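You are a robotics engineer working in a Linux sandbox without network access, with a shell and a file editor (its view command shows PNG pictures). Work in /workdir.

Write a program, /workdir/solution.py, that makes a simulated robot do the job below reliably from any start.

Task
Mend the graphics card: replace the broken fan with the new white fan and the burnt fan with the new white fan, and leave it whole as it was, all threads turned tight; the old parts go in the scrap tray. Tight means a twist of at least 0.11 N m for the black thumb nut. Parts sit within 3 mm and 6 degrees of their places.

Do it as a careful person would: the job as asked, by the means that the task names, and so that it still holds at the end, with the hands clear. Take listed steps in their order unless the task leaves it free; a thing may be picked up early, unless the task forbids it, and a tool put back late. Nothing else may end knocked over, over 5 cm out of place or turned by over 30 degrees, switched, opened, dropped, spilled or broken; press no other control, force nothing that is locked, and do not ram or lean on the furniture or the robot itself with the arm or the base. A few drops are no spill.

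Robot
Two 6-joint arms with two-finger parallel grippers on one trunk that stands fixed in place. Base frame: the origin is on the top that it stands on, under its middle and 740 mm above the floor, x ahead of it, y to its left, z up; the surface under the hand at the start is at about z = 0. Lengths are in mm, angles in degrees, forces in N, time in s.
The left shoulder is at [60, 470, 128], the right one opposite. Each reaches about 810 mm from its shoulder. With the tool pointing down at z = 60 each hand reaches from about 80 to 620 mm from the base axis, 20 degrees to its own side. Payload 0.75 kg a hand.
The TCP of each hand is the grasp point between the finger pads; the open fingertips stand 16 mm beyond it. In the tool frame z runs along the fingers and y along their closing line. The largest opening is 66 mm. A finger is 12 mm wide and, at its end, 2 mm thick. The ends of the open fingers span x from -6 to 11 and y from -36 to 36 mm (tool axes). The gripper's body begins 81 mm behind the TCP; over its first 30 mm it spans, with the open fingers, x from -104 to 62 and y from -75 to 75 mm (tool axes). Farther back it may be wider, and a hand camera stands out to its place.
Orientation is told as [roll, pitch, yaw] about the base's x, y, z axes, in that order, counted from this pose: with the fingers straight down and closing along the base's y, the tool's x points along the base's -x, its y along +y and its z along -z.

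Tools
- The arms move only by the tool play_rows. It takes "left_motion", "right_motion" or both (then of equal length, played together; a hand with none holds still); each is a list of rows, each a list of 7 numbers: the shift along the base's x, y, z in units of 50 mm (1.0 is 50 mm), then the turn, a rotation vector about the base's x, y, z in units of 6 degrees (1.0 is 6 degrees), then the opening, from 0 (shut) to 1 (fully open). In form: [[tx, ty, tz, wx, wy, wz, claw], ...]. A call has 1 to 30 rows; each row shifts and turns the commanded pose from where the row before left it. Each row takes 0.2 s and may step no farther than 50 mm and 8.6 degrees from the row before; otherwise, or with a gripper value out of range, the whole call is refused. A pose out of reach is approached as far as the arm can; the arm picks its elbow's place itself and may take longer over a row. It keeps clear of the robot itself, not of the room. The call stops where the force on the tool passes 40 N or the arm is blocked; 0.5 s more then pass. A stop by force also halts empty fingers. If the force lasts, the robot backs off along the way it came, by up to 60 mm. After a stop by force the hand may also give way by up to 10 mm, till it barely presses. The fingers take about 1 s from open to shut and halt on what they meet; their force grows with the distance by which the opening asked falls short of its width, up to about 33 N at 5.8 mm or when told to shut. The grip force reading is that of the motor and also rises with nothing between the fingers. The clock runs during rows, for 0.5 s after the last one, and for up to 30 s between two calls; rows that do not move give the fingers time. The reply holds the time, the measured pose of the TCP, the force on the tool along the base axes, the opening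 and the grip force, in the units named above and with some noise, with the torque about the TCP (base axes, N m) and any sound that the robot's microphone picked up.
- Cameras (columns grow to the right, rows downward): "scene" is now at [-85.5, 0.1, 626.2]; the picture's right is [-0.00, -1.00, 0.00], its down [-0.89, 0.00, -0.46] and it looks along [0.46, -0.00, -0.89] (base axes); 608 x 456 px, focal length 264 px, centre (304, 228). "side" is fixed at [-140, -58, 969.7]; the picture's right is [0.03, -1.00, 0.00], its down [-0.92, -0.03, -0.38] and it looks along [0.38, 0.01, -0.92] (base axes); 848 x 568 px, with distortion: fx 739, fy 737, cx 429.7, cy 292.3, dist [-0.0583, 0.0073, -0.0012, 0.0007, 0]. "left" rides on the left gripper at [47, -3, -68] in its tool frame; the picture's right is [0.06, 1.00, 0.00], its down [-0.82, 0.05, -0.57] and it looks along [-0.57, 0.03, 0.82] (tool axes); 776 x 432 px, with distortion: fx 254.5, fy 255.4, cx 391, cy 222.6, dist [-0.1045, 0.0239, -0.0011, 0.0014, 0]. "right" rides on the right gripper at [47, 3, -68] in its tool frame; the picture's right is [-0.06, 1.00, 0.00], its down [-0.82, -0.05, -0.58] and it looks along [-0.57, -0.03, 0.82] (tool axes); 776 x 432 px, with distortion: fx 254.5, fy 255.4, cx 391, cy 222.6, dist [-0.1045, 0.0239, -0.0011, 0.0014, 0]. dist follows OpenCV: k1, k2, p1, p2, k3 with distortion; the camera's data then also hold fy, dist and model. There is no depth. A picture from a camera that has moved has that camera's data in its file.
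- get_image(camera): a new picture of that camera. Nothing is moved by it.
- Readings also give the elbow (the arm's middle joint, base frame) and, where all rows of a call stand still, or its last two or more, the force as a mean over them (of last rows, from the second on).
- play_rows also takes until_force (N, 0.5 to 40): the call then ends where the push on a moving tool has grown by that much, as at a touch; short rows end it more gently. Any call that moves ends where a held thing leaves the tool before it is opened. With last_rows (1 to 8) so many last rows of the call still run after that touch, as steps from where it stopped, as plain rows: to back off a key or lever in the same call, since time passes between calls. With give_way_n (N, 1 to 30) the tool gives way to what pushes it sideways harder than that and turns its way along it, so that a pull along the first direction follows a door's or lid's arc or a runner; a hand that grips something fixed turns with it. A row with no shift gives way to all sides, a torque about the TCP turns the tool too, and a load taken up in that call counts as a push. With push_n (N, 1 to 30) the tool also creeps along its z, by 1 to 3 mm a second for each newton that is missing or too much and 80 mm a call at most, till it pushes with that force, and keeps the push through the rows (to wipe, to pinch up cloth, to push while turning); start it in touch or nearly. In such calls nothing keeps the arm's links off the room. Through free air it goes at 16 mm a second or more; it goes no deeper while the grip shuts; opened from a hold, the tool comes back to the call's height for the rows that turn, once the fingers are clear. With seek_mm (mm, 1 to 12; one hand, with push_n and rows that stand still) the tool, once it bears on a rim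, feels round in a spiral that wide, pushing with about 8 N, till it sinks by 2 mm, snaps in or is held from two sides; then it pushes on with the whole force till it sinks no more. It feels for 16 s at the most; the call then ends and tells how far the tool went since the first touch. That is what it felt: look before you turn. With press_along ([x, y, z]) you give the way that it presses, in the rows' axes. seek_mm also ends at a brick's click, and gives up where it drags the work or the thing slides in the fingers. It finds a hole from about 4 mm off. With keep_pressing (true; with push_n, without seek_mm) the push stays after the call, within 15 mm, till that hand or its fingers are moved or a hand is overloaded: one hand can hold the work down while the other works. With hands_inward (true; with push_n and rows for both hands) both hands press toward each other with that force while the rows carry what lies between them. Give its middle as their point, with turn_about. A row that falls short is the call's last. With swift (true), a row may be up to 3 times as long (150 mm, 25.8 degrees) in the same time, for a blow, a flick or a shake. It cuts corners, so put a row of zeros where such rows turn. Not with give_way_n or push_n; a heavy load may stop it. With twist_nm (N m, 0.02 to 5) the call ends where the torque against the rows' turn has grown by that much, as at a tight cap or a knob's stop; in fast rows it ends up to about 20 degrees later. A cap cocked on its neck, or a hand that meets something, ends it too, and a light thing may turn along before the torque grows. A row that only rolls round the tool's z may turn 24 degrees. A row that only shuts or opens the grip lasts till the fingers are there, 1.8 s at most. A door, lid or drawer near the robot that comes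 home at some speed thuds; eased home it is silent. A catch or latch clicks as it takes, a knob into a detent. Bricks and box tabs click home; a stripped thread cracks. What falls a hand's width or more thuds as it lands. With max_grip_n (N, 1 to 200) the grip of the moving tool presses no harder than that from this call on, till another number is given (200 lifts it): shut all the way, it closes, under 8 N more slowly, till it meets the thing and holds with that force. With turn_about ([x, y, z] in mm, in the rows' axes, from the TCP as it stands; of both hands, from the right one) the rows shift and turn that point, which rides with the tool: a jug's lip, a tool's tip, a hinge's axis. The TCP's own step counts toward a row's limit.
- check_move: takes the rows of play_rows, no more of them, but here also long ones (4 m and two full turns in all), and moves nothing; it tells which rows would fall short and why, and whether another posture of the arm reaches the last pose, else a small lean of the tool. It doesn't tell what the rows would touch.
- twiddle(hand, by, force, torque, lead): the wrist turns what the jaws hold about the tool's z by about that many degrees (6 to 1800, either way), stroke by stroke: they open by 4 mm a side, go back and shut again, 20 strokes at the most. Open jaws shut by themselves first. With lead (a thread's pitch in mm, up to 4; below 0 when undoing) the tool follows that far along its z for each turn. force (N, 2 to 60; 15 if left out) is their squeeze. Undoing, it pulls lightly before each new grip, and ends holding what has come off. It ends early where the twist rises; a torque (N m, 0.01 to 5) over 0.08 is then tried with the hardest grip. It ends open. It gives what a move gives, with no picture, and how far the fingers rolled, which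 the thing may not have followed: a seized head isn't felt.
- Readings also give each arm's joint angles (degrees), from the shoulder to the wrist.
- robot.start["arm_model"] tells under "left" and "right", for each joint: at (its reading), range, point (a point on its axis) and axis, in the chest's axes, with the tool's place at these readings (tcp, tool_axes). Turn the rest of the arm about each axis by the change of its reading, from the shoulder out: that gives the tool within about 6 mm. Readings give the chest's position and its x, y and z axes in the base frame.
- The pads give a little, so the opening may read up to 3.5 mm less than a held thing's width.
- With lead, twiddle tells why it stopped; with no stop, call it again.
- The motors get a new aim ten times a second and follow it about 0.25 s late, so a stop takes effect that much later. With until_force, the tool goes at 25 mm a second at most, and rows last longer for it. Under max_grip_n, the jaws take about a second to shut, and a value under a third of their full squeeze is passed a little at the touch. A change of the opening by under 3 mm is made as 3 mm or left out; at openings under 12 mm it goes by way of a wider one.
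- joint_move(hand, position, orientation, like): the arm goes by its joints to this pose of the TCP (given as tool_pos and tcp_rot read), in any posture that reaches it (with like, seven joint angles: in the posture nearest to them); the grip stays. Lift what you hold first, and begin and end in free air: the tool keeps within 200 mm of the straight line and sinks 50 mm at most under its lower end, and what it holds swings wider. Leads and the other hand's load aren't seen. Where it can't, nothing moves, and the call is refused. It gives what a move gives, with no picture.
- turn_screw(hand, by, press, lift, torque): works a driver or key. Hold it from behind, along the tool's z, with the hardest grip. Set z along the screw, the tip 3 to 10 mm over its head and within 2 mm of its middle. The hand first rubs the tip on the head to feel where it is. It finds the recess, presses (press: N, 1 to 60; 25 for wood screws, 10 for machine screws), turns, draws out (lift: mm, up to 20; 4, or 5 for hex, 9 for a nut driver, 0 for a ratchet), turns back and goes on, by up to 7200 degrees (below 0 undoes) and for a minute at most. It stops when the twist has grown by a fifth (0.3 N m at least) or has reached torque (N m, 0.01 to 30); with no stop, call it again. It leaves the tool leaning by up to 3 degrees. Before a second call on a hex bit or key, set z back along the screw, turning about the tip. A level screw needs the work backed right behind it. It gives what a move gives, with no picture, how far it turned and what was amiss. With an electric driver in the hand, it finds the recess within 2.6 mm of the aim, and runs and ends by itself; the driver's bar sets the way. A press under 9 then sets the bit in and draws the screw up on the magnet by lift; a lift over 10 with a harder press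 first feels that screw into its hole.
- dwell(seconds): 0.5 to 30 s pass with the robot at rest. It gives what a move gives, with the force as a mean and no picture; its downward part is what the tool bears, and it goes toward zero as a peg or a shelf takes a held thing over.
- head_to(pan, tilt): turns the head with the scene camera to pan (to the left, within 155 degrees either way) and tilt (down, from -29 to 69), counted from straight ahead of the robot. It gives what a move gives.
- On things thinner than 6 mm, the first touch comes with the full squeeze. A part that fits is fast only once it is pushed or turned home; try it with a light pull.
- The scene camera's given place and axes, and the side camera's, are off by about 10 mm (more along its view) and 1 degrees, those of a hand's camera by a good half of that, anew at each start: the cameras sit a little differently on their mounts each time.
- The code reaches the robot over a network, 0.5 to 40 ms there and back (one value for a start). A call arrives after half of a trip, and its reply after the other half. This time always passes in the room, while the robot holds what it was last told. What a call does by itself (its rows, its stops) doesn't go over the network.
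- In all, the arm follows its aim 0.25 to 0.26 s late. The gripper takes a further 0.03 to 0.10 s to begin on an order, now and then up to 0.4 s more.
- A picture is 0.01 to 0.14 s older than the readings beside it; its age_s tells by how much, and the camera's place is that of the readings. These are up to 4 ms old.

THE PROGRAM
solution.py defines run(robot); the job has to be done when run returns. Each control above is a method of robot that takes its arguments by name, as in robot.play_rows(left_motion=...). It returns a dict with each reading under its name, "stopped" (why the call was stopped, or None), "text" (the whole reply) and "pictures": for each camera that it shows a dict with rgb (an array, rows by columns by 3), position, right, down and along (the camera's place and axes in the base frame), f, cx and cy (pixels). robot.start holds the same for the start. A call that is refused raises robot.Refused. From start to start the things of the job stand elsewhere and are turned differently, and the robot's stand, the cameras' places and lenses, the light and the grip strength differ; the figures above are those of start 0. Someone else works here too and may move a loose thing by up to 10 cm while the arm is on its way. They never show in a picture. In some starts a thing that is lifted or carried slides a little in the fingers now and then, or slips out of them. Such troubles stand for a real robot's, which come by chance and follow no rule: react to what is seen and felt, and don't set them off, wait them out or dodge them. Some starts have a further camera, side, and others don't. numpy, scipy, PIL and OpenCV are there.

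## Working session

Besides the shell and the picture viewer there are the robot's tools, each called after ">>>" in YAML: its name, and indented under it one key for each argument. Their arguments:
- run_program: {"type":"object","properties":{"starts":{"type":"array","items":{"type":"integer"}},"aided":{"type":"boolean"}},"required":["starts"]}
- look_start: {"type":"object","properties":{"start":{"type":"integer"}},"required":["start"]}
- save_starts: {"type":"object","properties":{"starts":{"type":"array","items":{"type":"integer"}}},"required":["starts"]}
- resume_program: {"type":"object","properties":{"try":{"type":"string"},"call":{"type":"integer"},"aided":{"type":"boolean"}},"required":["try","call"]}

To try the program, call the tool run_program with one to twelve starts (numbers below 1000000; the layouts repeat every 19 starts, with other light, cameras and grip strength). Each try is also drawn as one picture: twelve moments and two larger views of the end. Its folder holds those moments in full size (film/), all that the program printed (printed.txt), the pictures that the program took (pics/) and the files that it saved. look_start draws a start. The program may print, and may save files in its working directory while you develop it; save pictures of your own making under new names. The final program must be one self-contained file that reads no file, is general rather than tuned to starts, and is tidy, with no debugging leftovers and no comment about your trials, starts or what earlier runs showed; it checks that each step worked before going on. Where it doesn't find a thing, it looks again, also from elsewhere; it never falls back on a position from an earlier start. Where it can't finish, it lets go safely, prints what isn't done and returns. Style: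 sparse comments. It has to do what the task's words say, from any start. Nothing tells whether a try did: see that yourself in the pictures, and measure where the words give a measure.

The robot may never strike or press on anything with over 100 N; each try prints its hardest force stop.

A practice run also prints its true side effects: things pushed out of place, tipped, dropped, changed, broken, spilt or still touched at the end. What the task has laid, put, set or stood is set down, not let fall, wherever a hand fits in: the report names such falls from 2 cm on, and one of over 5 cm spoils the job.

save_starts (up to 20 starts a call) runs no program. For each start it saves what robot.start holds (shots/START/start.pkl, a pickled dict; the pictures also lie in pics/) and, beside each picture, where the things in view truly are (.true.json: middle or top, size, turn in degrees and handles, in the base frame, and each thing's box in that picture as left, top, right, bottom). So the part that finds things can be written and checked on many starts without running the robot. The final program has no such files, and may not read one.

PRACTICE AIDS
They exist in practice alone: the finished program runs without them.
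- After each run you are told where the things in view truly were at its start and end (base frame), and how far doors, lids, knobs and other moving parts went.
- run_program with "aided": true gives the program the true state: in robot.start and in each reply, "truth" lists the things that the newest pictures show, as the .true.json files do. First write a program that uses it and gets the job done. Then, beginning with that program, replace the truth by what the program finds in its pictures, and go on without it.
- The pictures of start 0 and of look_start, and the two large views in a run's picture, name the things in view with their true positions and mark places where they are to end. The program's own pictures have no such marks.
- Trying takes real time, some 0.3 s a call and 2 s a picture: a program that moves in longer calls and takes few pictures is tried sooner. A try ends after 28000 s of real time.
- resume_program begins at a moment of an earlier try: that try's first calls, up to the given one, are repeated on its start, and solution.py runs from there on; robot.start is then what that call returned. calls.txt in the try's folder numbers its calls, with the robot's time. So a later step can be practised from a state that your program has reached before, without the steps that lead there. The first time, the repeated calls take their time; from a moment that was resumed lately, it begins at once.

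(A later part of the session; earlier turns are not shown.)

View /workdir/v/m0.png

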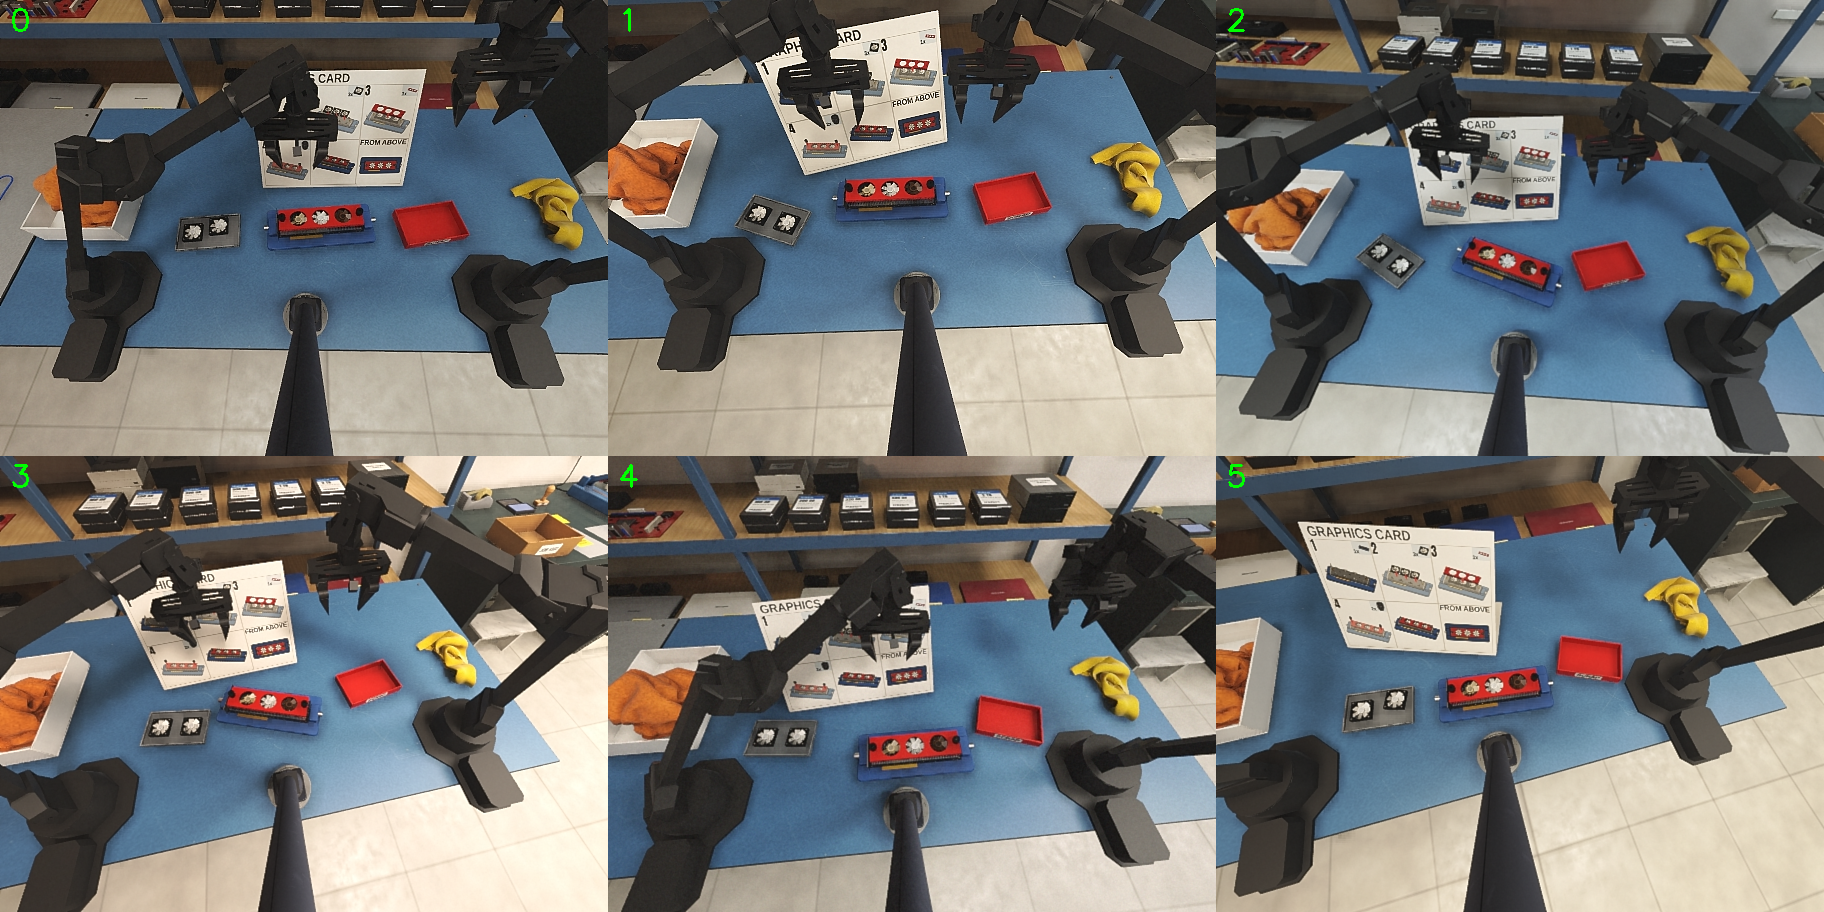

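View /workdir/v/m1.png

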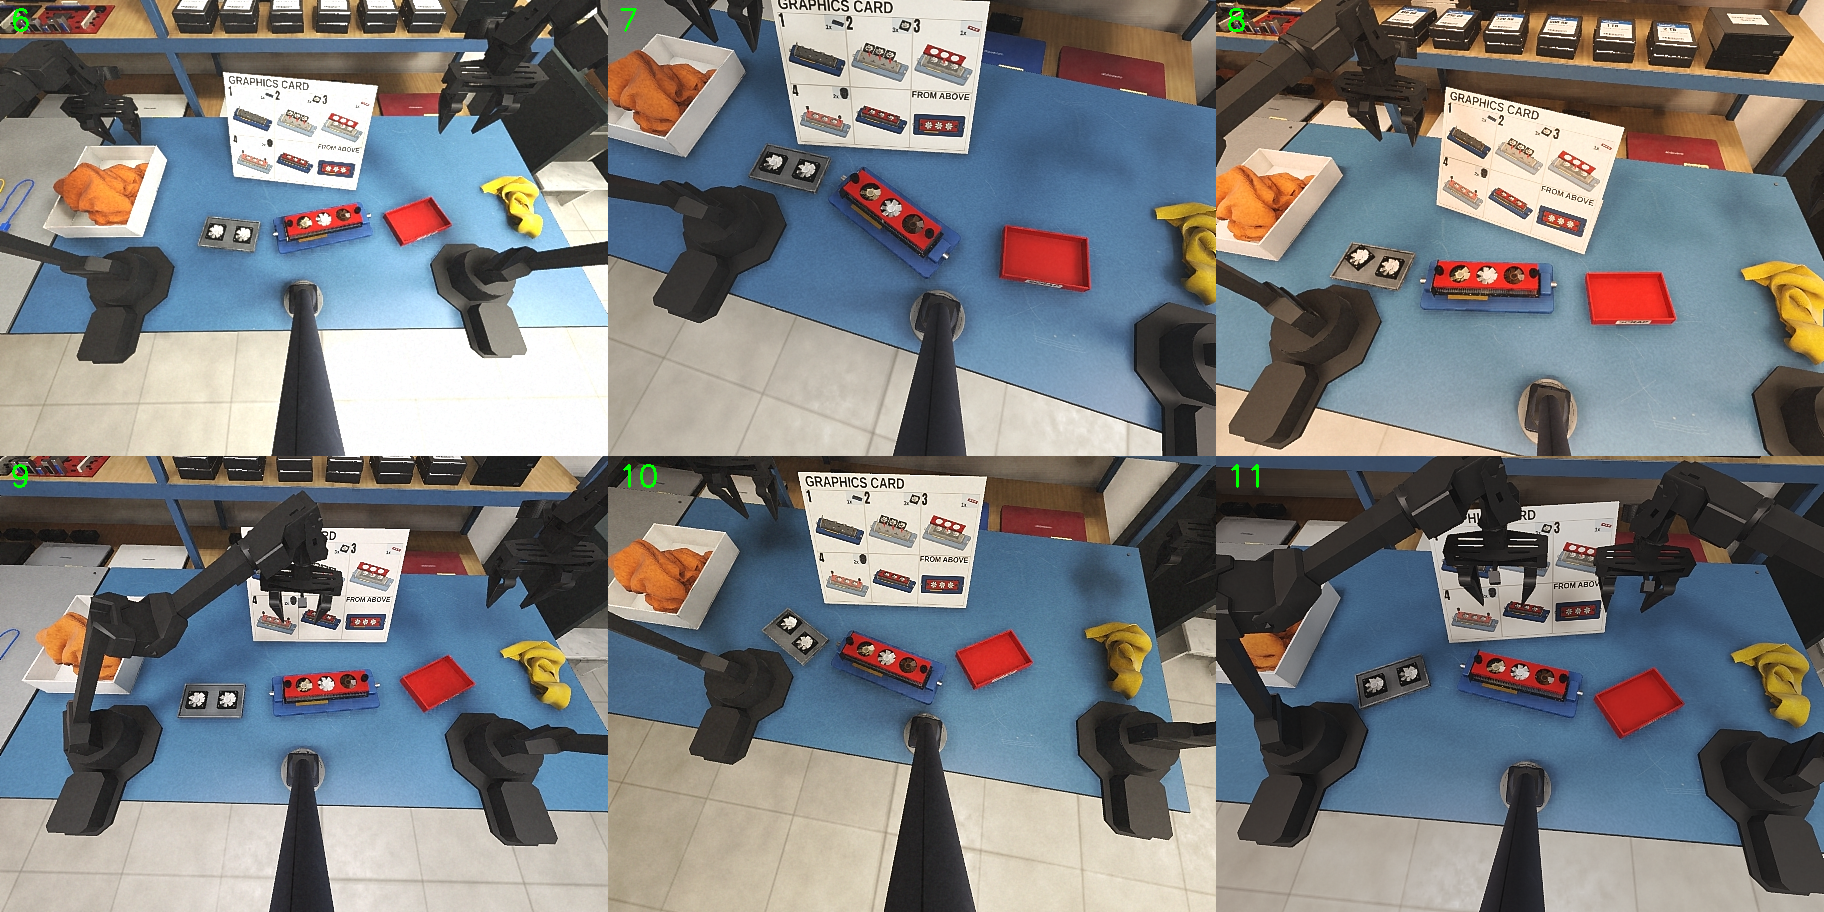

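View /workdir/v/m2.png

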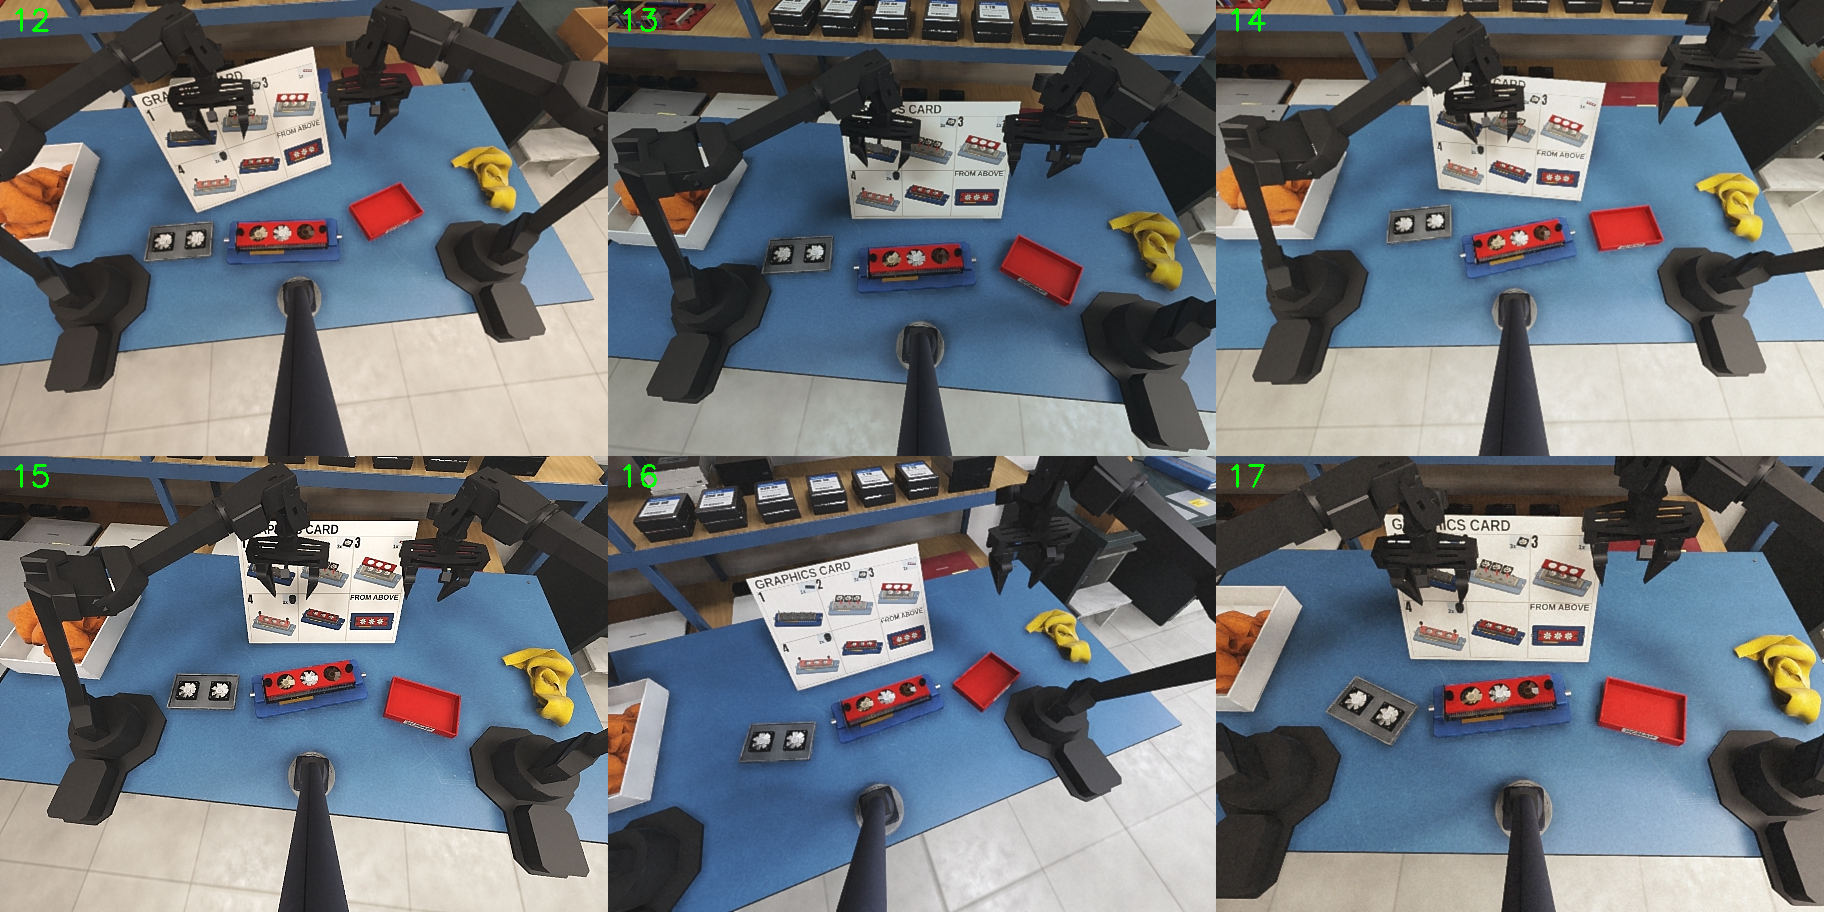

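```bash
cd /workdir; python3 -c "
import cv2,numpy as np,json
for s in (8,16):
    im=cv2.imread(f'shots/{s}/pics/000_side.png')
    T=json.load(open(f'shots/{s}/pics/000_side.true.json'))['things']
    for t in T:
        if t['name']=='graphics card leaflet':
            b=t['box']; c=im[max(b[1],0):b[3],max(b[0],0):b[2]]; cv2.imwrite(f'v/leaf{s}.png',cv2.resize(c,None,fx=4,fy=4,interpolation=cv2.INTER_CUBIC))
"
```

```text
(no output)
```

View /workdir/v/leaf16.png

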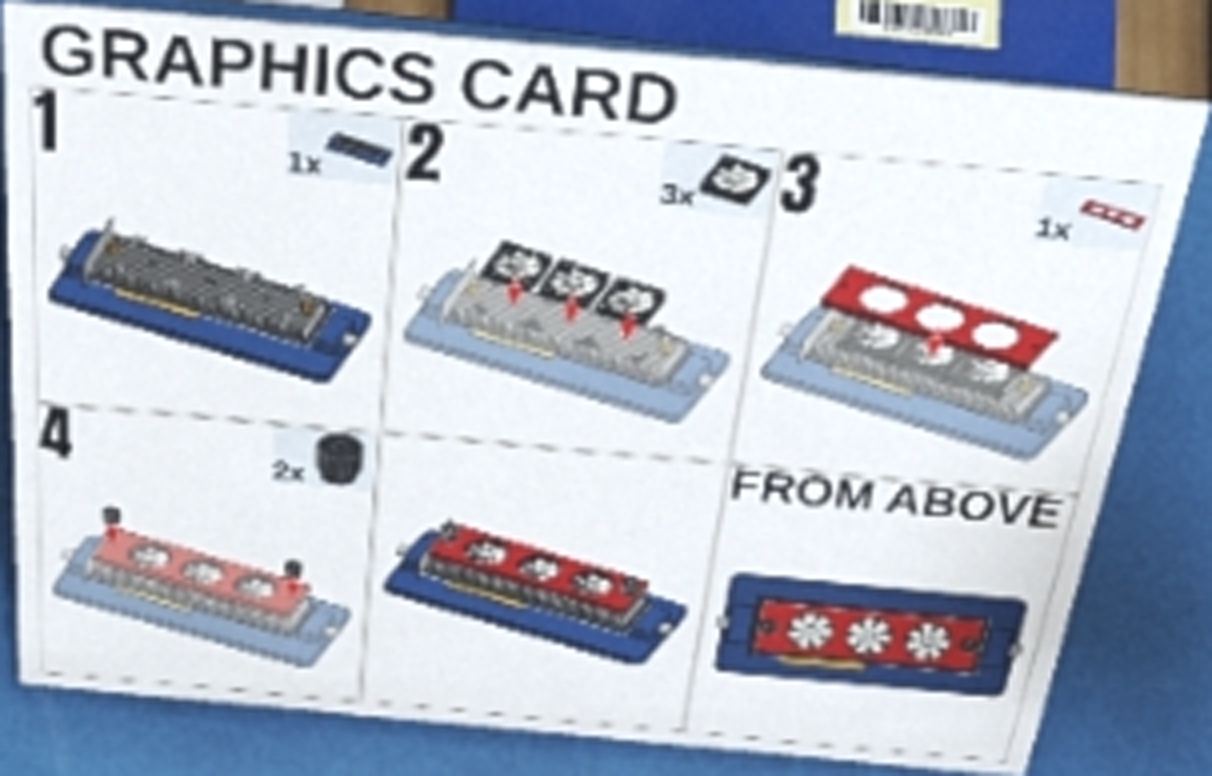

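```bash
cd /workdir; cat > solution.py <<'EOF'
import numpy as np, time, pickle
from scipy.spatial.transform import Rotation as Rot
def run(robot):
    r = robot.start
    print([m for m in dir(robot) if not m.startswith('_')])
    def show(tag, r):
        print(tag, r['time_s'], r['left_tool_pos'], r['left_tcp_rot'], r['left_ft_force'], r['left_moment'], r['left_grip_width'], r['left_joint angles'], r['stopped'], list(r['pictures']))
    def go(d, w=(0,0,0), g=1, n=1, tag=''):
        row = [d[0]/50/n, d[1]/50/n, d[2]/50/n, w[0]/6/n, w[1]/6/n, w[2]/6/n, g]
        r = robot.play_rows(left_motion=[row]*n)
        show(tag+str(d)+str(w), r)
        return r
    show('start', r)
    r = go((0,0,0))
    print(r['text']); print(r.keys())
    r = go((0,0,0))
    r = go((-50,0,0), n=3)
    r = go((0,0,0))
    r = go((0,0,-60), n=3)
    r = go((0,0,0))
    robot.get_image(camera='left')
    for i in range(6): r = go((1,0,0))
    for i in range(6): r = go((-1,0,0))
    for i in range(6): r = go((0,1,0))
    for i in range(6): r = go((0,-1,0))
    for i in range(6): r = go((0,0,-1))
    for i in range(6): r = go((0,0,1))
    r = go((0,0,-45), n=3)
    r = robot.get_image(camera='left'); print(r['text'], r.keys())
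    r = go((-30,0,0), n=3)
    robot.get_image(camera='left')
    r = go((0,0,0), w=(0,30,0), n=6)
    robot.get_image(camera='left')
EOF
```

```text
(no output)
```

>>> run_program:
  starts: [0]
  aided: true

```text
start 0: the program ran to its end; ended at 36 s after 49 calls; force stops 0; side effects: none; picture: runs/002_start0/film.png
truly, at the start (base frame, mm): clamped graphics card middle [241.0, -37.0, 36.0], turned -85.0 degrees; white fan middle [219.0, 310.0, 10.0], turned -85.0 degrees; white fan middle [241.0, -37.0, 54.0], turned -85.0 degrees; white fan middle [239.0, 243.0, 10.0], turned -173.0 degrees; red shroud middle [241.0, -37.0, 59.0], turned -85.0 degrees; black thumb nut middle [232.0, 62.0, 72.0], turned -85.0 degrees; black thumb nut middle [250.0, -135.0, 72.0], turned -85.0 degrees; broken fan middle [236.0, 21.0, 54.0], turned -85.0 degrees; burnt fan middle [246.0, -95.0, 54.0], turned -85.0 degrees; vga scrap top [248.0, -337.0, 4.0], turned -79.0 degrees; graphics card leaflet middle [475.0, -76.0, 133.0], turned -89.0 degrees; scrap tray middle [248.0, -337.0, 14.0], turned -79.0 degrees; spares tray middle [223.0, 268.0, 6.0], turned -85.0 degrees
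truly, at the end (base frame, mm): clamped graphics card middle [241.0, -37.0, 36.0], turned -85.0 degrees; white fan middle [219.0, 310.0, 10.0], turned -85.0 degrees; white fan middle [241.0, -37.0, 54.0], turned -85.0 degrees; white fan middle [239.0, 243.0, 10.0], turned -173.0 degrees; red shroud middle [241.0, -37.0, 59.0], turned -85.0 degrees; black thumb nut middle [232.0, 62.0, 72.0], turned -85.0 degrees; black thumb nut middle [250.0, -135.0, 72.0], turned -85.0 degrees; broken fan middle [236.0, 21.0, 54.0], turned -85.0 degrees; burnt fan middle [246.0, -95.0, 54.0], turned -85.0 degrees; vga scrap top [248.0, -337.0, 4.0], turned -79.0 degrees; spares tray middle [223.0, 268.0, 6.0], turned -85.0 degrees; graphics card leaflet middle [475.0, -76.0, 133.0], turned -89.0 degrees; scrap tray middle [248.0, -337.0, 14.0], turned -79.0 degrees
, 0.4, -0.5] [-3.4, 7.0, -2.5] [-0.04, 0.04, -0.08] 66.0 [68.2, 25.2, 0.0, 66.8, 0.0, 89.3, 67.6] None []
(0, 0, -1)(0, 0, 0) 23.8 [237.4, 27.3, 164.1] [1.2, 0.4, -0.5] [-2.2, 6.4, -1.7] [0.07, 0.09, -0.04] 66.0 [68.2, 25.2, 0.0, 66.8, 0.0, 89.3, 67.6] None []
(0, 0, -1)(0, 0, 0) 24.6 [237.6, 26.5, 164.1] [1.0, 0.3, -0.5] [-1.0, 4.4, 0.0] [0.04, 0.04, -0.09] 66.0 [68.2, 25.2, 0.0, 66.8, 0.0, 89.1, 67.6] None []
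(0, 0, -1)(0, 0, 0) 25.3 [237.7, 25.7, 164.4] [0.8, 0.2, -0.5] [-0.1, 0.8, 0.4] [0.09, 0.02, -0.07] 66.0 [68.2, 25.2, 0.0, 66.8, -0.1, 88.9, 67.6] None []
(0, 0, -1)(0, 0, 0) 26.0 [237.9, 25.1, 164.1] [0.7, 0.2, -0.5] [0.5, -2.2, 1.5] [0.08, 0.06, -0.07] 66.0 [68.2, 25.2, 0.0, 66.8, -0.1, 88.7, 67.6] None []
(0, 0, -1)(0, 0, 0) 26.8 [237.9, 25.0, 163.9] [0.7, 0.2, -0.6] [1.1, -1.1, 2.5] [0.05, 0.06, -0.03] 66.0 [68.2, 25.2, 0.0, 66.8, -0.1, 88.7, 67.6] None []
(0, 0, -1)(0, 0, 0) 27.5 [238.0, 24.7, 163.8] [0.6, 0.1, -0.6] [0.5, 0.5, 2.5] [0.09, 0.03, -0.03] 66.0 [68.2, 25.2, 0.0, 66.8, -0.1, 88.6, 67.6] None []
(0, 0, 1)(0, 0, 0) 28.2 [238.0, 24.7, 163.6] [0.6, 0.1, -0.6] [0.4, 0.5, 1.8] [0.03, 0.03, -0.03] 66.0 [68.2, 25.2, 0.0, 66.8, -0.1, 88.6, 67.6] None []
(0, 0, 1)(0, 0, 0) 29.0 [237.9, 25.0, 163.4] [0.7, 0.2, -0.6] [0.6, 0.2, 1.8] [-0.03, -0.01, -0.05] 66.0 [68.2, 25.2, 0.0, 66.8, -0.1, 88.6, 67.6] None []
(0, 0, 1)(0, 0, 0) 29.7 [237.7, 25.4, 163.3] [0.8, 0.2, -0.6] [0.6, 1.1, 0.5] [-0.06, -0.01, -0.06] 66.0 [68.3, 25.3, 0.0, 66.8, -0.1, 88.7, 67.6] None []
(0, 0, 1)(0, 0, 0) 30.5 [237.4, 26.1, 163.3] [1.0, 0.3, -0.6] [-1.2, 4.3, -0.8] [-0.06, -0.02, -0.1] 66.0 [68.3, 25.3, 0.0, 66.8, -0.1, 88.9, 67.7] None []
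(0, 0, 1)(0, 0, 0) 31.2 [237.2, 26.4, 163.3] [1.1, 0.3, -0.6] [-0.6, 2.5, -0.9] [-0.08, 0.02, -0.08] 66.0 [68.3, 25.3, 0.0, 66.8, -0.1, 89.0, 67.7] None []
(0, 0, 1)(0, 0, 0) 31.9 [237.0, 26.7, 164.4] [1.2, 0.4, -0.6] [-2.6, 7.4, -2.6] [-0.1, -0.01, -0.03] 66.0 [68.3, 25.3, 0.0, 66.6, -0.1, 89.4, 67.7] None []
(0, 0, -45)(0, 0, 0) 33.1 [237.3, 26.3, 124.9] [0.5, 0.1, -0.6] [0.9, -0.5, 1.6] [0.03, 0.03, -0.05] 66.0 [68.3, 25.6, 0.0, 73.6, -0.1, 81.3, 67.7] None []
taken dict_keys(['stopped', 'text', 'taken', 'truth', 'pictures'])
(-30, 0, 0)(0, 0, 0) 34.3 [208.0, 25.6, 113.3] [1.8, 0.5, -0.6] [3.7, -8.5, 0.5] [0.08, 0.02, -0.05] 66.0 [71.6, 25.1, 0.0, 76.7, -0.1, 80.0, 71.0] None []
(0, 0, 0)(0, 30, 0) 36.1 [204.5, 26.9, 120.9] [1.1, 29.8, 0.2] [-4.5, 7.5, -1.2] [0.02, -0.05, 0.06] 66.0 [61.4, 33.0, 0.0, 67.1, 25.5, 95.5, 60.2] None []
```

```bash
cd /workdir; ls runs/002_start0 runs/002_start0/pics; cut -c1-260 runs/002_start0/printed.txt; head -5 runs/002_start0/calls.txt
```

```text
runs/002_start0:
calls.txt
film
film.png
pics
printed.txt
solution.py

runs/002_start0/pics:
000_left.json
000_left.png
000_right.json
000_right.png
000_scene.json
000_scene.png
000_side.json
000_side.png
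008_left.json
008_left.png
051_left.json
051_left.png
053_left.json
053_left.png
055_left.json
055_left.png
['Refused', 'start']
start 0.0 [287.2, 23.2, 223.3] [1.2, 0.6, -0.5] [-0.6, -0.2, -0.7] [-0.05, 0.02, 0.02] 66.0 [63.1, 33.8, 0.0, 41.0, 0.0, 106.5, 62.5] None ['scene', 'right', 'left', 'side']
(0, 0, 0)(0, 0, 0) 0.8 [286.9, 23.1, 223.3] [1.1, 0.7, -0.5] [0.6, -0.5, 1.3] [0.09, -0.01, 0.02] 66.0 [63.1, 33.8, 0.0, 41.0, 0.2, 106.5, 62.6] None []
time_s: 0.8
left_tool_pos: [286.9, 23.1, 223.3]
left_tcp_rot: [1.1, 0.7, -0.5]
left_ft_force: [0.6, -0.5, 1.3]
left_mean force: [-0.07, -0.41, 0.11]
left_moment: [0.09, -0.01, 0.02]
left_grip_width: 66.0
left_finger_force: 0.1
left_joint angles: [63.1, 33.8, 0.0, 41.0, 0.2, 106.5, 62.6]
left_elbow: [158.1, 277.0, 344.1]
right_tool_pos: [293.9, -298.6, 332.0]
right_tcp_rot: [-0.6, 0.7, 0.1]
right_ft_force: [1.5, 1.2, 1.5]
right_mean force: [1.15, 0.01, 0.66]
right_moment: [-0.03, 0.13, 0.08]
right_grip_width: 66.0
right_finger_force: 0.1
right_joint angles: [36.3, -9.4, 0.0, 80.3, -0.1, 110.0, 36.1]
right_elbow: [68.1, -464.0, 434.0]
left joints allow a turn about the tool's z of: [230.0, -110.0]
chest position: [-0.1, 0.0, 128.0]
chest axes: [[1.0, 0.0, 0.0], [0.0, 1.0, 0.0], [0.0, 0.0, 1.0]]
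head pan, tilt: [-0.1, 62.9]
dict_keys(['stopped', 'text', 'time_s', 'left_tool_pos', 'left_tcp_rot', 'left_ft_force', 'left_mean force', 'left_moment', 'left_grip_width', 'left_finger_force', 'left_joint angles', 'left_elbow', 'right_tool_pos', 'right_tcp_rot', 'right_ft_force', 'right_m
(0, 0, 0)(0, 0, 0) 1.5 [286.9, 23.1, 223.3] [1.1, 0.7, -0.5] [0.3, -0.2, -0.8] [0.09, -0.03, -0.01] 66.0 [63.1, 33.8, 0.0, 41.0, 0.2, 106.5, 62.5] None []
(-50, 0, 0)(0, 0, 0) 2.7 [239.3, 22.1, 217.6] [1.7, 0.7, -0.7] [3.4, -10.6, 3.8] [0.08, 0.06, -0.09] 66.0 [68.2, 28.1, 0.0, 51.8, 0.0, 102.0, 67.5] None []
(0, 0, 0)(0, 0, 0) 3.4 [239.3, 22.2, 217.4] [1.8, 0.7, -0.6] [3.9, -10.7, 2.6] [0.05, 0.06, -0.1] 66.0 [68.2, 28.1, 0.0, 51.9, 0.0, 101.9, 67.5] None []
(0, 0, -60)(0, 0, 0) 4.5 [238.5, 24.4, 158.3] [1.8, 0.7, -0.5] [4.1, -9.6, 2.3] [-0.01, 0.06, -0.06] 66.0 [68.2, 26.5, 0.0, 65.8, 0.0, 89.7, 67.6] None []
(0, 0, 0)(0, 0, 0) 5.3 [238.5, 24.4, 157.8] [1.7, 0.7, -0.5] [3.9, -9.2, 1.3] [0.02, 0.04, -0.07] 66.0 [68.2, 26.4, 0.0, 66.0, 0.0, 89.5, 67.6] None []
(1, 0, 0)(0, 0, 0) 6.1 [238.4, 24.5, 157.9] [1.7, 0.7, -0.5] [1.6, -4.7, -0.4] [-0.05, 0.01, -0.06] 66.0 [68.2, 26.4, 0.0, 66.0, 0.0, 89.5, 67.6] None []
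(1, 0, 0)(0, 0, 0) 6.8 [238.3, 24.5, 158.0] [1.7, 0.7, -0.5] [1.8, -5.2, 0.3] [-0.01, 0.09, -0.03] 66.0 [68.2, 26.4, 0.0, 66.0, 0.0, 89.5, 67.6] None []
(1, 0, 0)(0, 0, 0) 7.6 [238.3, 24.5, 158.1] [1.7, 0.6, -0.5] [1.7, -3.8, -0.7] [-0.04, 0.07, 0.01] 66.0 [68.2, 26.4, 0.0, 66.0, 0.0, 89.5, 67.6] None []
(1, 0, 0)(0, 0, 0) 8.3 [238.3, 24.5, 158.3] [1.7, 0.6, -0.5] [0.3, -1.7, -1.4] [-0.09, 0.0, 0.06] 66.0 [68.2, 26.4, 0.0, 66.0, 0.0, 89.5, 67.6] None []
(1, 0, 0)(0, 0, 0) 9.0 [238.3, 24.7, 158.4] [1.8, 0.7, -0.5] [-0.7, 1.5, -3.3] [-0.12, 0.01, 0.06] 66.0 [68.2, 26.4, 0.0, 66.0, 0.0, 89.6, 67.6] None []
(1, 0, 0)(0, 0, 0) 9.8 [238.3, 24.8, 158.6] [1.8, 0.7, -0.5] [-1.4, 0.6, -3.2] [-0.07, 0.01, 0.09] 66.0 [68.2, 26.4, 0.0, 65.9, 0.0, 89.6, 67.6] None []
(-1, 0, 0)(0, 0, 0) 10.5 [238.4, 24.8, 158.8] [1.8, 0.7, -0.5] [-0.2, 0.6, -3.2] [-0.07, 0.0, 0.1] 66.0 [68.2, 26.3, 0.0, 65.9, 0.0, 89.6, 67.6] None []
(-1, 0, 0)(0, 0, 0) 11.2 [238.8, 24.7, 159.0] [1.7, 0.6, -0.5] [1.6, -3.4, -0.5] [0.09, 0.07, 0.04] 66.0 [68.2, 26.3, 0.0, 65.9, 0.0, 89.6, 67.6] None []
(-1, 0, 0)(0, 0, 0) 12.0 [238.9, 24.8, 159.0] [1.7, 0.6, -0.5] [1.1, -4.5, -0.4] [0.05, 0.09, 0.01] 66.0 [68.2, 26.3, 0.0, 65.9, 0.0, 89.6, 67.6] None []
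(-1, 0, 0)(0, 0, 0) 12.7 [238.9, 24.7, 159.1] [1.7, 0.6, -0.5] [1.9, -6.1, 0.7] [0.08, 0.06, -0.01] 66.0 [68.2, 26.3, 0.0, 65.9, 0.0, 89.5, 67.6] None []
(-1, 0, 0)(0, 0, 0) 13.5 [238.9, 24.6, 159.1] [1.6, 0.6, -0.5] [3.4, -6.7, 1.0] [0.05, 0.05, -0.04] 66.0 [68.2, 26.3, 0.0, 66.0, 0.0, 89.5, 67.6] None []
(-1, 0, 0)(0, 0, 0) 14.2 [238.9, 24.6, 159.1] [1.6, 0.6, -0.5] [4.1, -8.2, 1.7] [0.08, 0.1, -0.1] 66.0 [68.2, 26.3, 0.0, 66.0, 0.0, 89.5, 67.6] None []
(0, 1, 0)(0, 0, 0) 14.9 [238.2, 25.0, 157.6] [1.8, 0.6, -0.5] [3.9, -9.0, 1.6] [0.08, 0.08, -0.11] 66.0 [68.2, 26.2, 0.0, 66.3, 0.0, 89.3, 67.6] None []
(0, 1, 0)(0, 0, 0) 15.7 [238.0, 26.0, 158.1] [1.8, 0.6, -0.5] [3.9, -8.7, 0.4] [0.02, 0.09, -0.06] 66.0 [68.2, 26.0, 0.0, 66.5, 0.0, 89.3, 67.6] None []
(0, 1, 0)(0, 0, 0) 16.4 [237.8, 26.3, 157.7] [1.8, 0.6, -0.5] [3.9, -9.1, 1.9] [0.02, 0.04, -0.03] 66.0 [68.2, 26.0, 0.0, 66.8, 0.0, 89.2, 67.6] None []
(0, 1, 0)(0, 0, 0) 17.2 [237.5, 27.4, 157.4] [1.8, 0.6, -0.5] [3.0, -9.1, 0.5] [0.04, 0.07, -0.03] 66.0 [68.2, 25.7, 0.0, 67.3, 0.0, 88.9, 67.6] None []
(0, 1, 0)(0, 0, 0) 17.9 [236.9, 28.3, 158.2] [1.8, 0.6, -0.5] [3.0, -9.2, 0.8] [0.09, 0.04, 0.05] 66.0 [68.2, 25.5, 0.0, 67.5, 0.0, 88.9, 67.6] None []
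(0, 1, 0)(0, 0, 0) 18.6 [236.5, 29.3, 158.7] [1.8, 0.6, -0.5] [3.8, -8.6, 1.0] [0.04, 0.02, 0.02] 66.0 [68.2, 25.2, 0.0, 67.8, 0.0, 88.9, 67.6] None []
(0, -1, 0)(0, 0, 0) 19.4 [236.5, 29.3, 158.8] [1.8, 0.6, -0.5] [2.4, -5.4, 0.8] [-0.01, 0.05, 0.0] 66.0 [68.2, 25.2, 0.0, 67.8, 0.0, 88.9, 67.6] None []
(0, -1, 0)(0, 0, 0) 20.1 [236.5, 29.3, 158.9] [1.8, 0.6, -0.5] [0.8, -0.8, -1.3] [-0.08, 0.01, -0.06] 66.0 [68.2, 25.2, 0.0, 67.8, 0.0, 88.9, 67.6] None []
(0, -1, 0)(0, 0, 0) 20.9 [236.5, 29.3, 159.0] [1.7, 0.6, -0.5] [-0.8, 2.8, -1.7] [-0.07, -0.01, -0.05] 66.0 [68.2, 25.2, 0.0, 67.8, 0.0, 88.9, 67.6] None []
(0, -1, 0)(0, 0, 0) 21.6 [236.7, 28.9, 160.1] [1.6, 0.6, -0.5] [-1.7, 5.4, -1.7] [-0.1, 0.01, -0.05] 66.0 [68.2, 25.2, 0.0, 67.6, 0.0, 89.0, 67.6] None []
(0, -1, 0)(0, 0, 0) 22.3 [237.1, 28.2, 162.4] [1.4, 0.5, -0.5] [-1.7, 4.8, -2.8] [-0.09, 0.01, -0.07] 66.0 [68.2, 25.2, 0.0, 67.2, 0.0, 89.2, 67.6] None []
(0, -1, 0)(0, 0, 0) 23.1 [237.3, 27.5, 164.0] [1.2, 0.4, -0.5] [-3.4, 7.0, -2.5] [-0.04, 0.04, -0.08] 66.0 [68.2, 25.2, 0.0, 66.8, 0.0, 89.3, 67.6] None []
(0, 0, -1)(0, 0, 0) 23.8 [237.4, 27.3, 164.1] [1.2, 0.4, -0.5] [-2.2, 6.4, -1.7] [0.07, 0.09, -0.04] 66.0 [68.2, 25.2, 0.0, 66.8, 0.0, 89.3, 67.6] None []
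(0, 0, -1)(0, 0, 0) 24.6 [237.6, 26.5, 164.1] [1.0, 0.3, -0.5] [-1.0, 4.4, 0.0] [0.04, 0.04, -0.09] 66.0 [68.2, 25.2, 0.0, 66.8, 0.0, 89.1, 67.6] None []
(0, 0, -1)(0, 0, 0) 25.3 [237.7, 25.7, 164.4] [0.8, 0.2, -0.5] [-0.1, 0.8, 0.4] [0.09, 0.02, -0.07] 66.0 [68.2, 25.2, 0.0, 66.8, -0.1, 88.9, 67.6] None []
(0, 0, -1)(0, 0, 0) 26.0 [237.9, 25.1, 164.1] [0.7, 0.2, -0.5] [0.5, -2.2, 1.5] [0.08, 0.06, -0.07] 66.0 [68.2, 25.2, 0.0, 66.8, -0.1, 88.7, 67.6] None []
(0, 0, -1)(0, 0, 0) 26.8 [237.9, 25.0, 163.9] [0.7, 0.2, -0.6] [1.1, -1.1, 2.5] [0.05, 0.06, -0.03] 66.0 [68.2, 25.2, 0.0, 66.8, -0.1, 88.7, 67.6] None []
(0, 0, -1)(0, 0, 0) 27.5 [238.0, 24.7, 163.8] [0.6, 0.1, -0.6] [0.5, 0.5, 2.5] [0.09, 0.03, -0.03] 66.0 [68.2, 25.2, 0.0, 66.8, -0.1, 88.6, 67.6] None []
(0, 0, 1)(0, 0, 0) 28.2 [238.0, 24.7, 163.6] [0.6, 0.1, -0.6] [0.4, 0.5, 1.8] [0.03, 0.03, -0.03] 66.0 [68.2, 25.2, 0.0, 66.8, -0.1, 88.6, 67.6] None []
(0, 0, 1)(0, 0, 0) 29.0 [237.9, 25.0, 163.4] [0.7, 0.2, -0.6] [0.6, 0.2, 1.8] [-0.03, -0.01, -0.05] 66.0 [68.2, 25.2, 0.0, 66.8, -0.1, 88.6, 67.6] None []
(0, 0, 1)(0, 0, 0) 29.7 [237.7, 25.4, 163.3] [0.8, 0.2, -0.6] [0.6, 1.1, 0.5] [-0.06, -0.01, -0.06] 66.0 [68.3, 25.3, 0.0, 66.8, -0.1, 88.7, 67.6] None []
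(0, 0, 1)(0, 0, 0) 30.5 [237.4, 26.1, 163.3] [1.0, 0.3, -0.6] [-1.2, 4.3, -0.8] [-0.06, -0.02, -0.1] 66.0 [68.3, 25.3, 0.0, 66.8, -0.1, 88.9, 67.7] None []
(0, 0, 1)(0, 0, 0) 31.2 [237.2, 26.4, 163.3] [1.1, 0.3, -0.6] [-0.6, 2.5, -0.9] [-0.08, 0.02, -0.08] 66.0 [68.3, 25.3, 0.0, 66.8, -0.1, 89.0, 67.7] None []
(0, 0, 1)(0, 0, 0) 31.9 [237.0, 26.7, 164.4] [1.2, 0.4, -0.6] [-2.6, 7.4, -2.6] [-0.1, -0.01, -0.03] 66.0 [68.3, 25.3, 0.0, 66.6, -0.1, 89.4, 67.7] None []
(0, 0, -45)(0, 0, 0) 33.1 [237.3, 26.3, 124.9] [0.5, 0.1, -0.6] [0.9, -0.5, 1.6] [0.03, 0.03, -0.05] 66.0 [68.3, 25.6, 0.0, 73.6, -0.1, 81.3, 67.7] None []
taken dict_keys(['stopped', 'text', 'taken', 'truth', 'pictures'])
(-30, 0, 0)(0, 0, 0) 34.3 [208.0, 25.6, 113.3] [1.8, 0.5, -0.6] [3.7, -8.5, 0.5] [0.08, 0.02, -0.05] 66.0 [71.6, 25.1, 0.0, 76.7, -0.1, 80.0, 71.0] None []
(0, 0, 0)(0, 30, 0) 36.1 [204.5, 26.9, 120.9] [1.1, 29.8, 0.2] [-4.5, 7.5, -1.2] [0.02, -0.05, 0.06] 66.0 [61.4, 33.0, 0.0, 67.1, 25.5, 95.5, 60.2] None []
1 0.8 s play_rows
2 1.5 s play_rows
3 2.7 s play_rows
4 3.4 s play_rows
5 4.5 s play_rows
```

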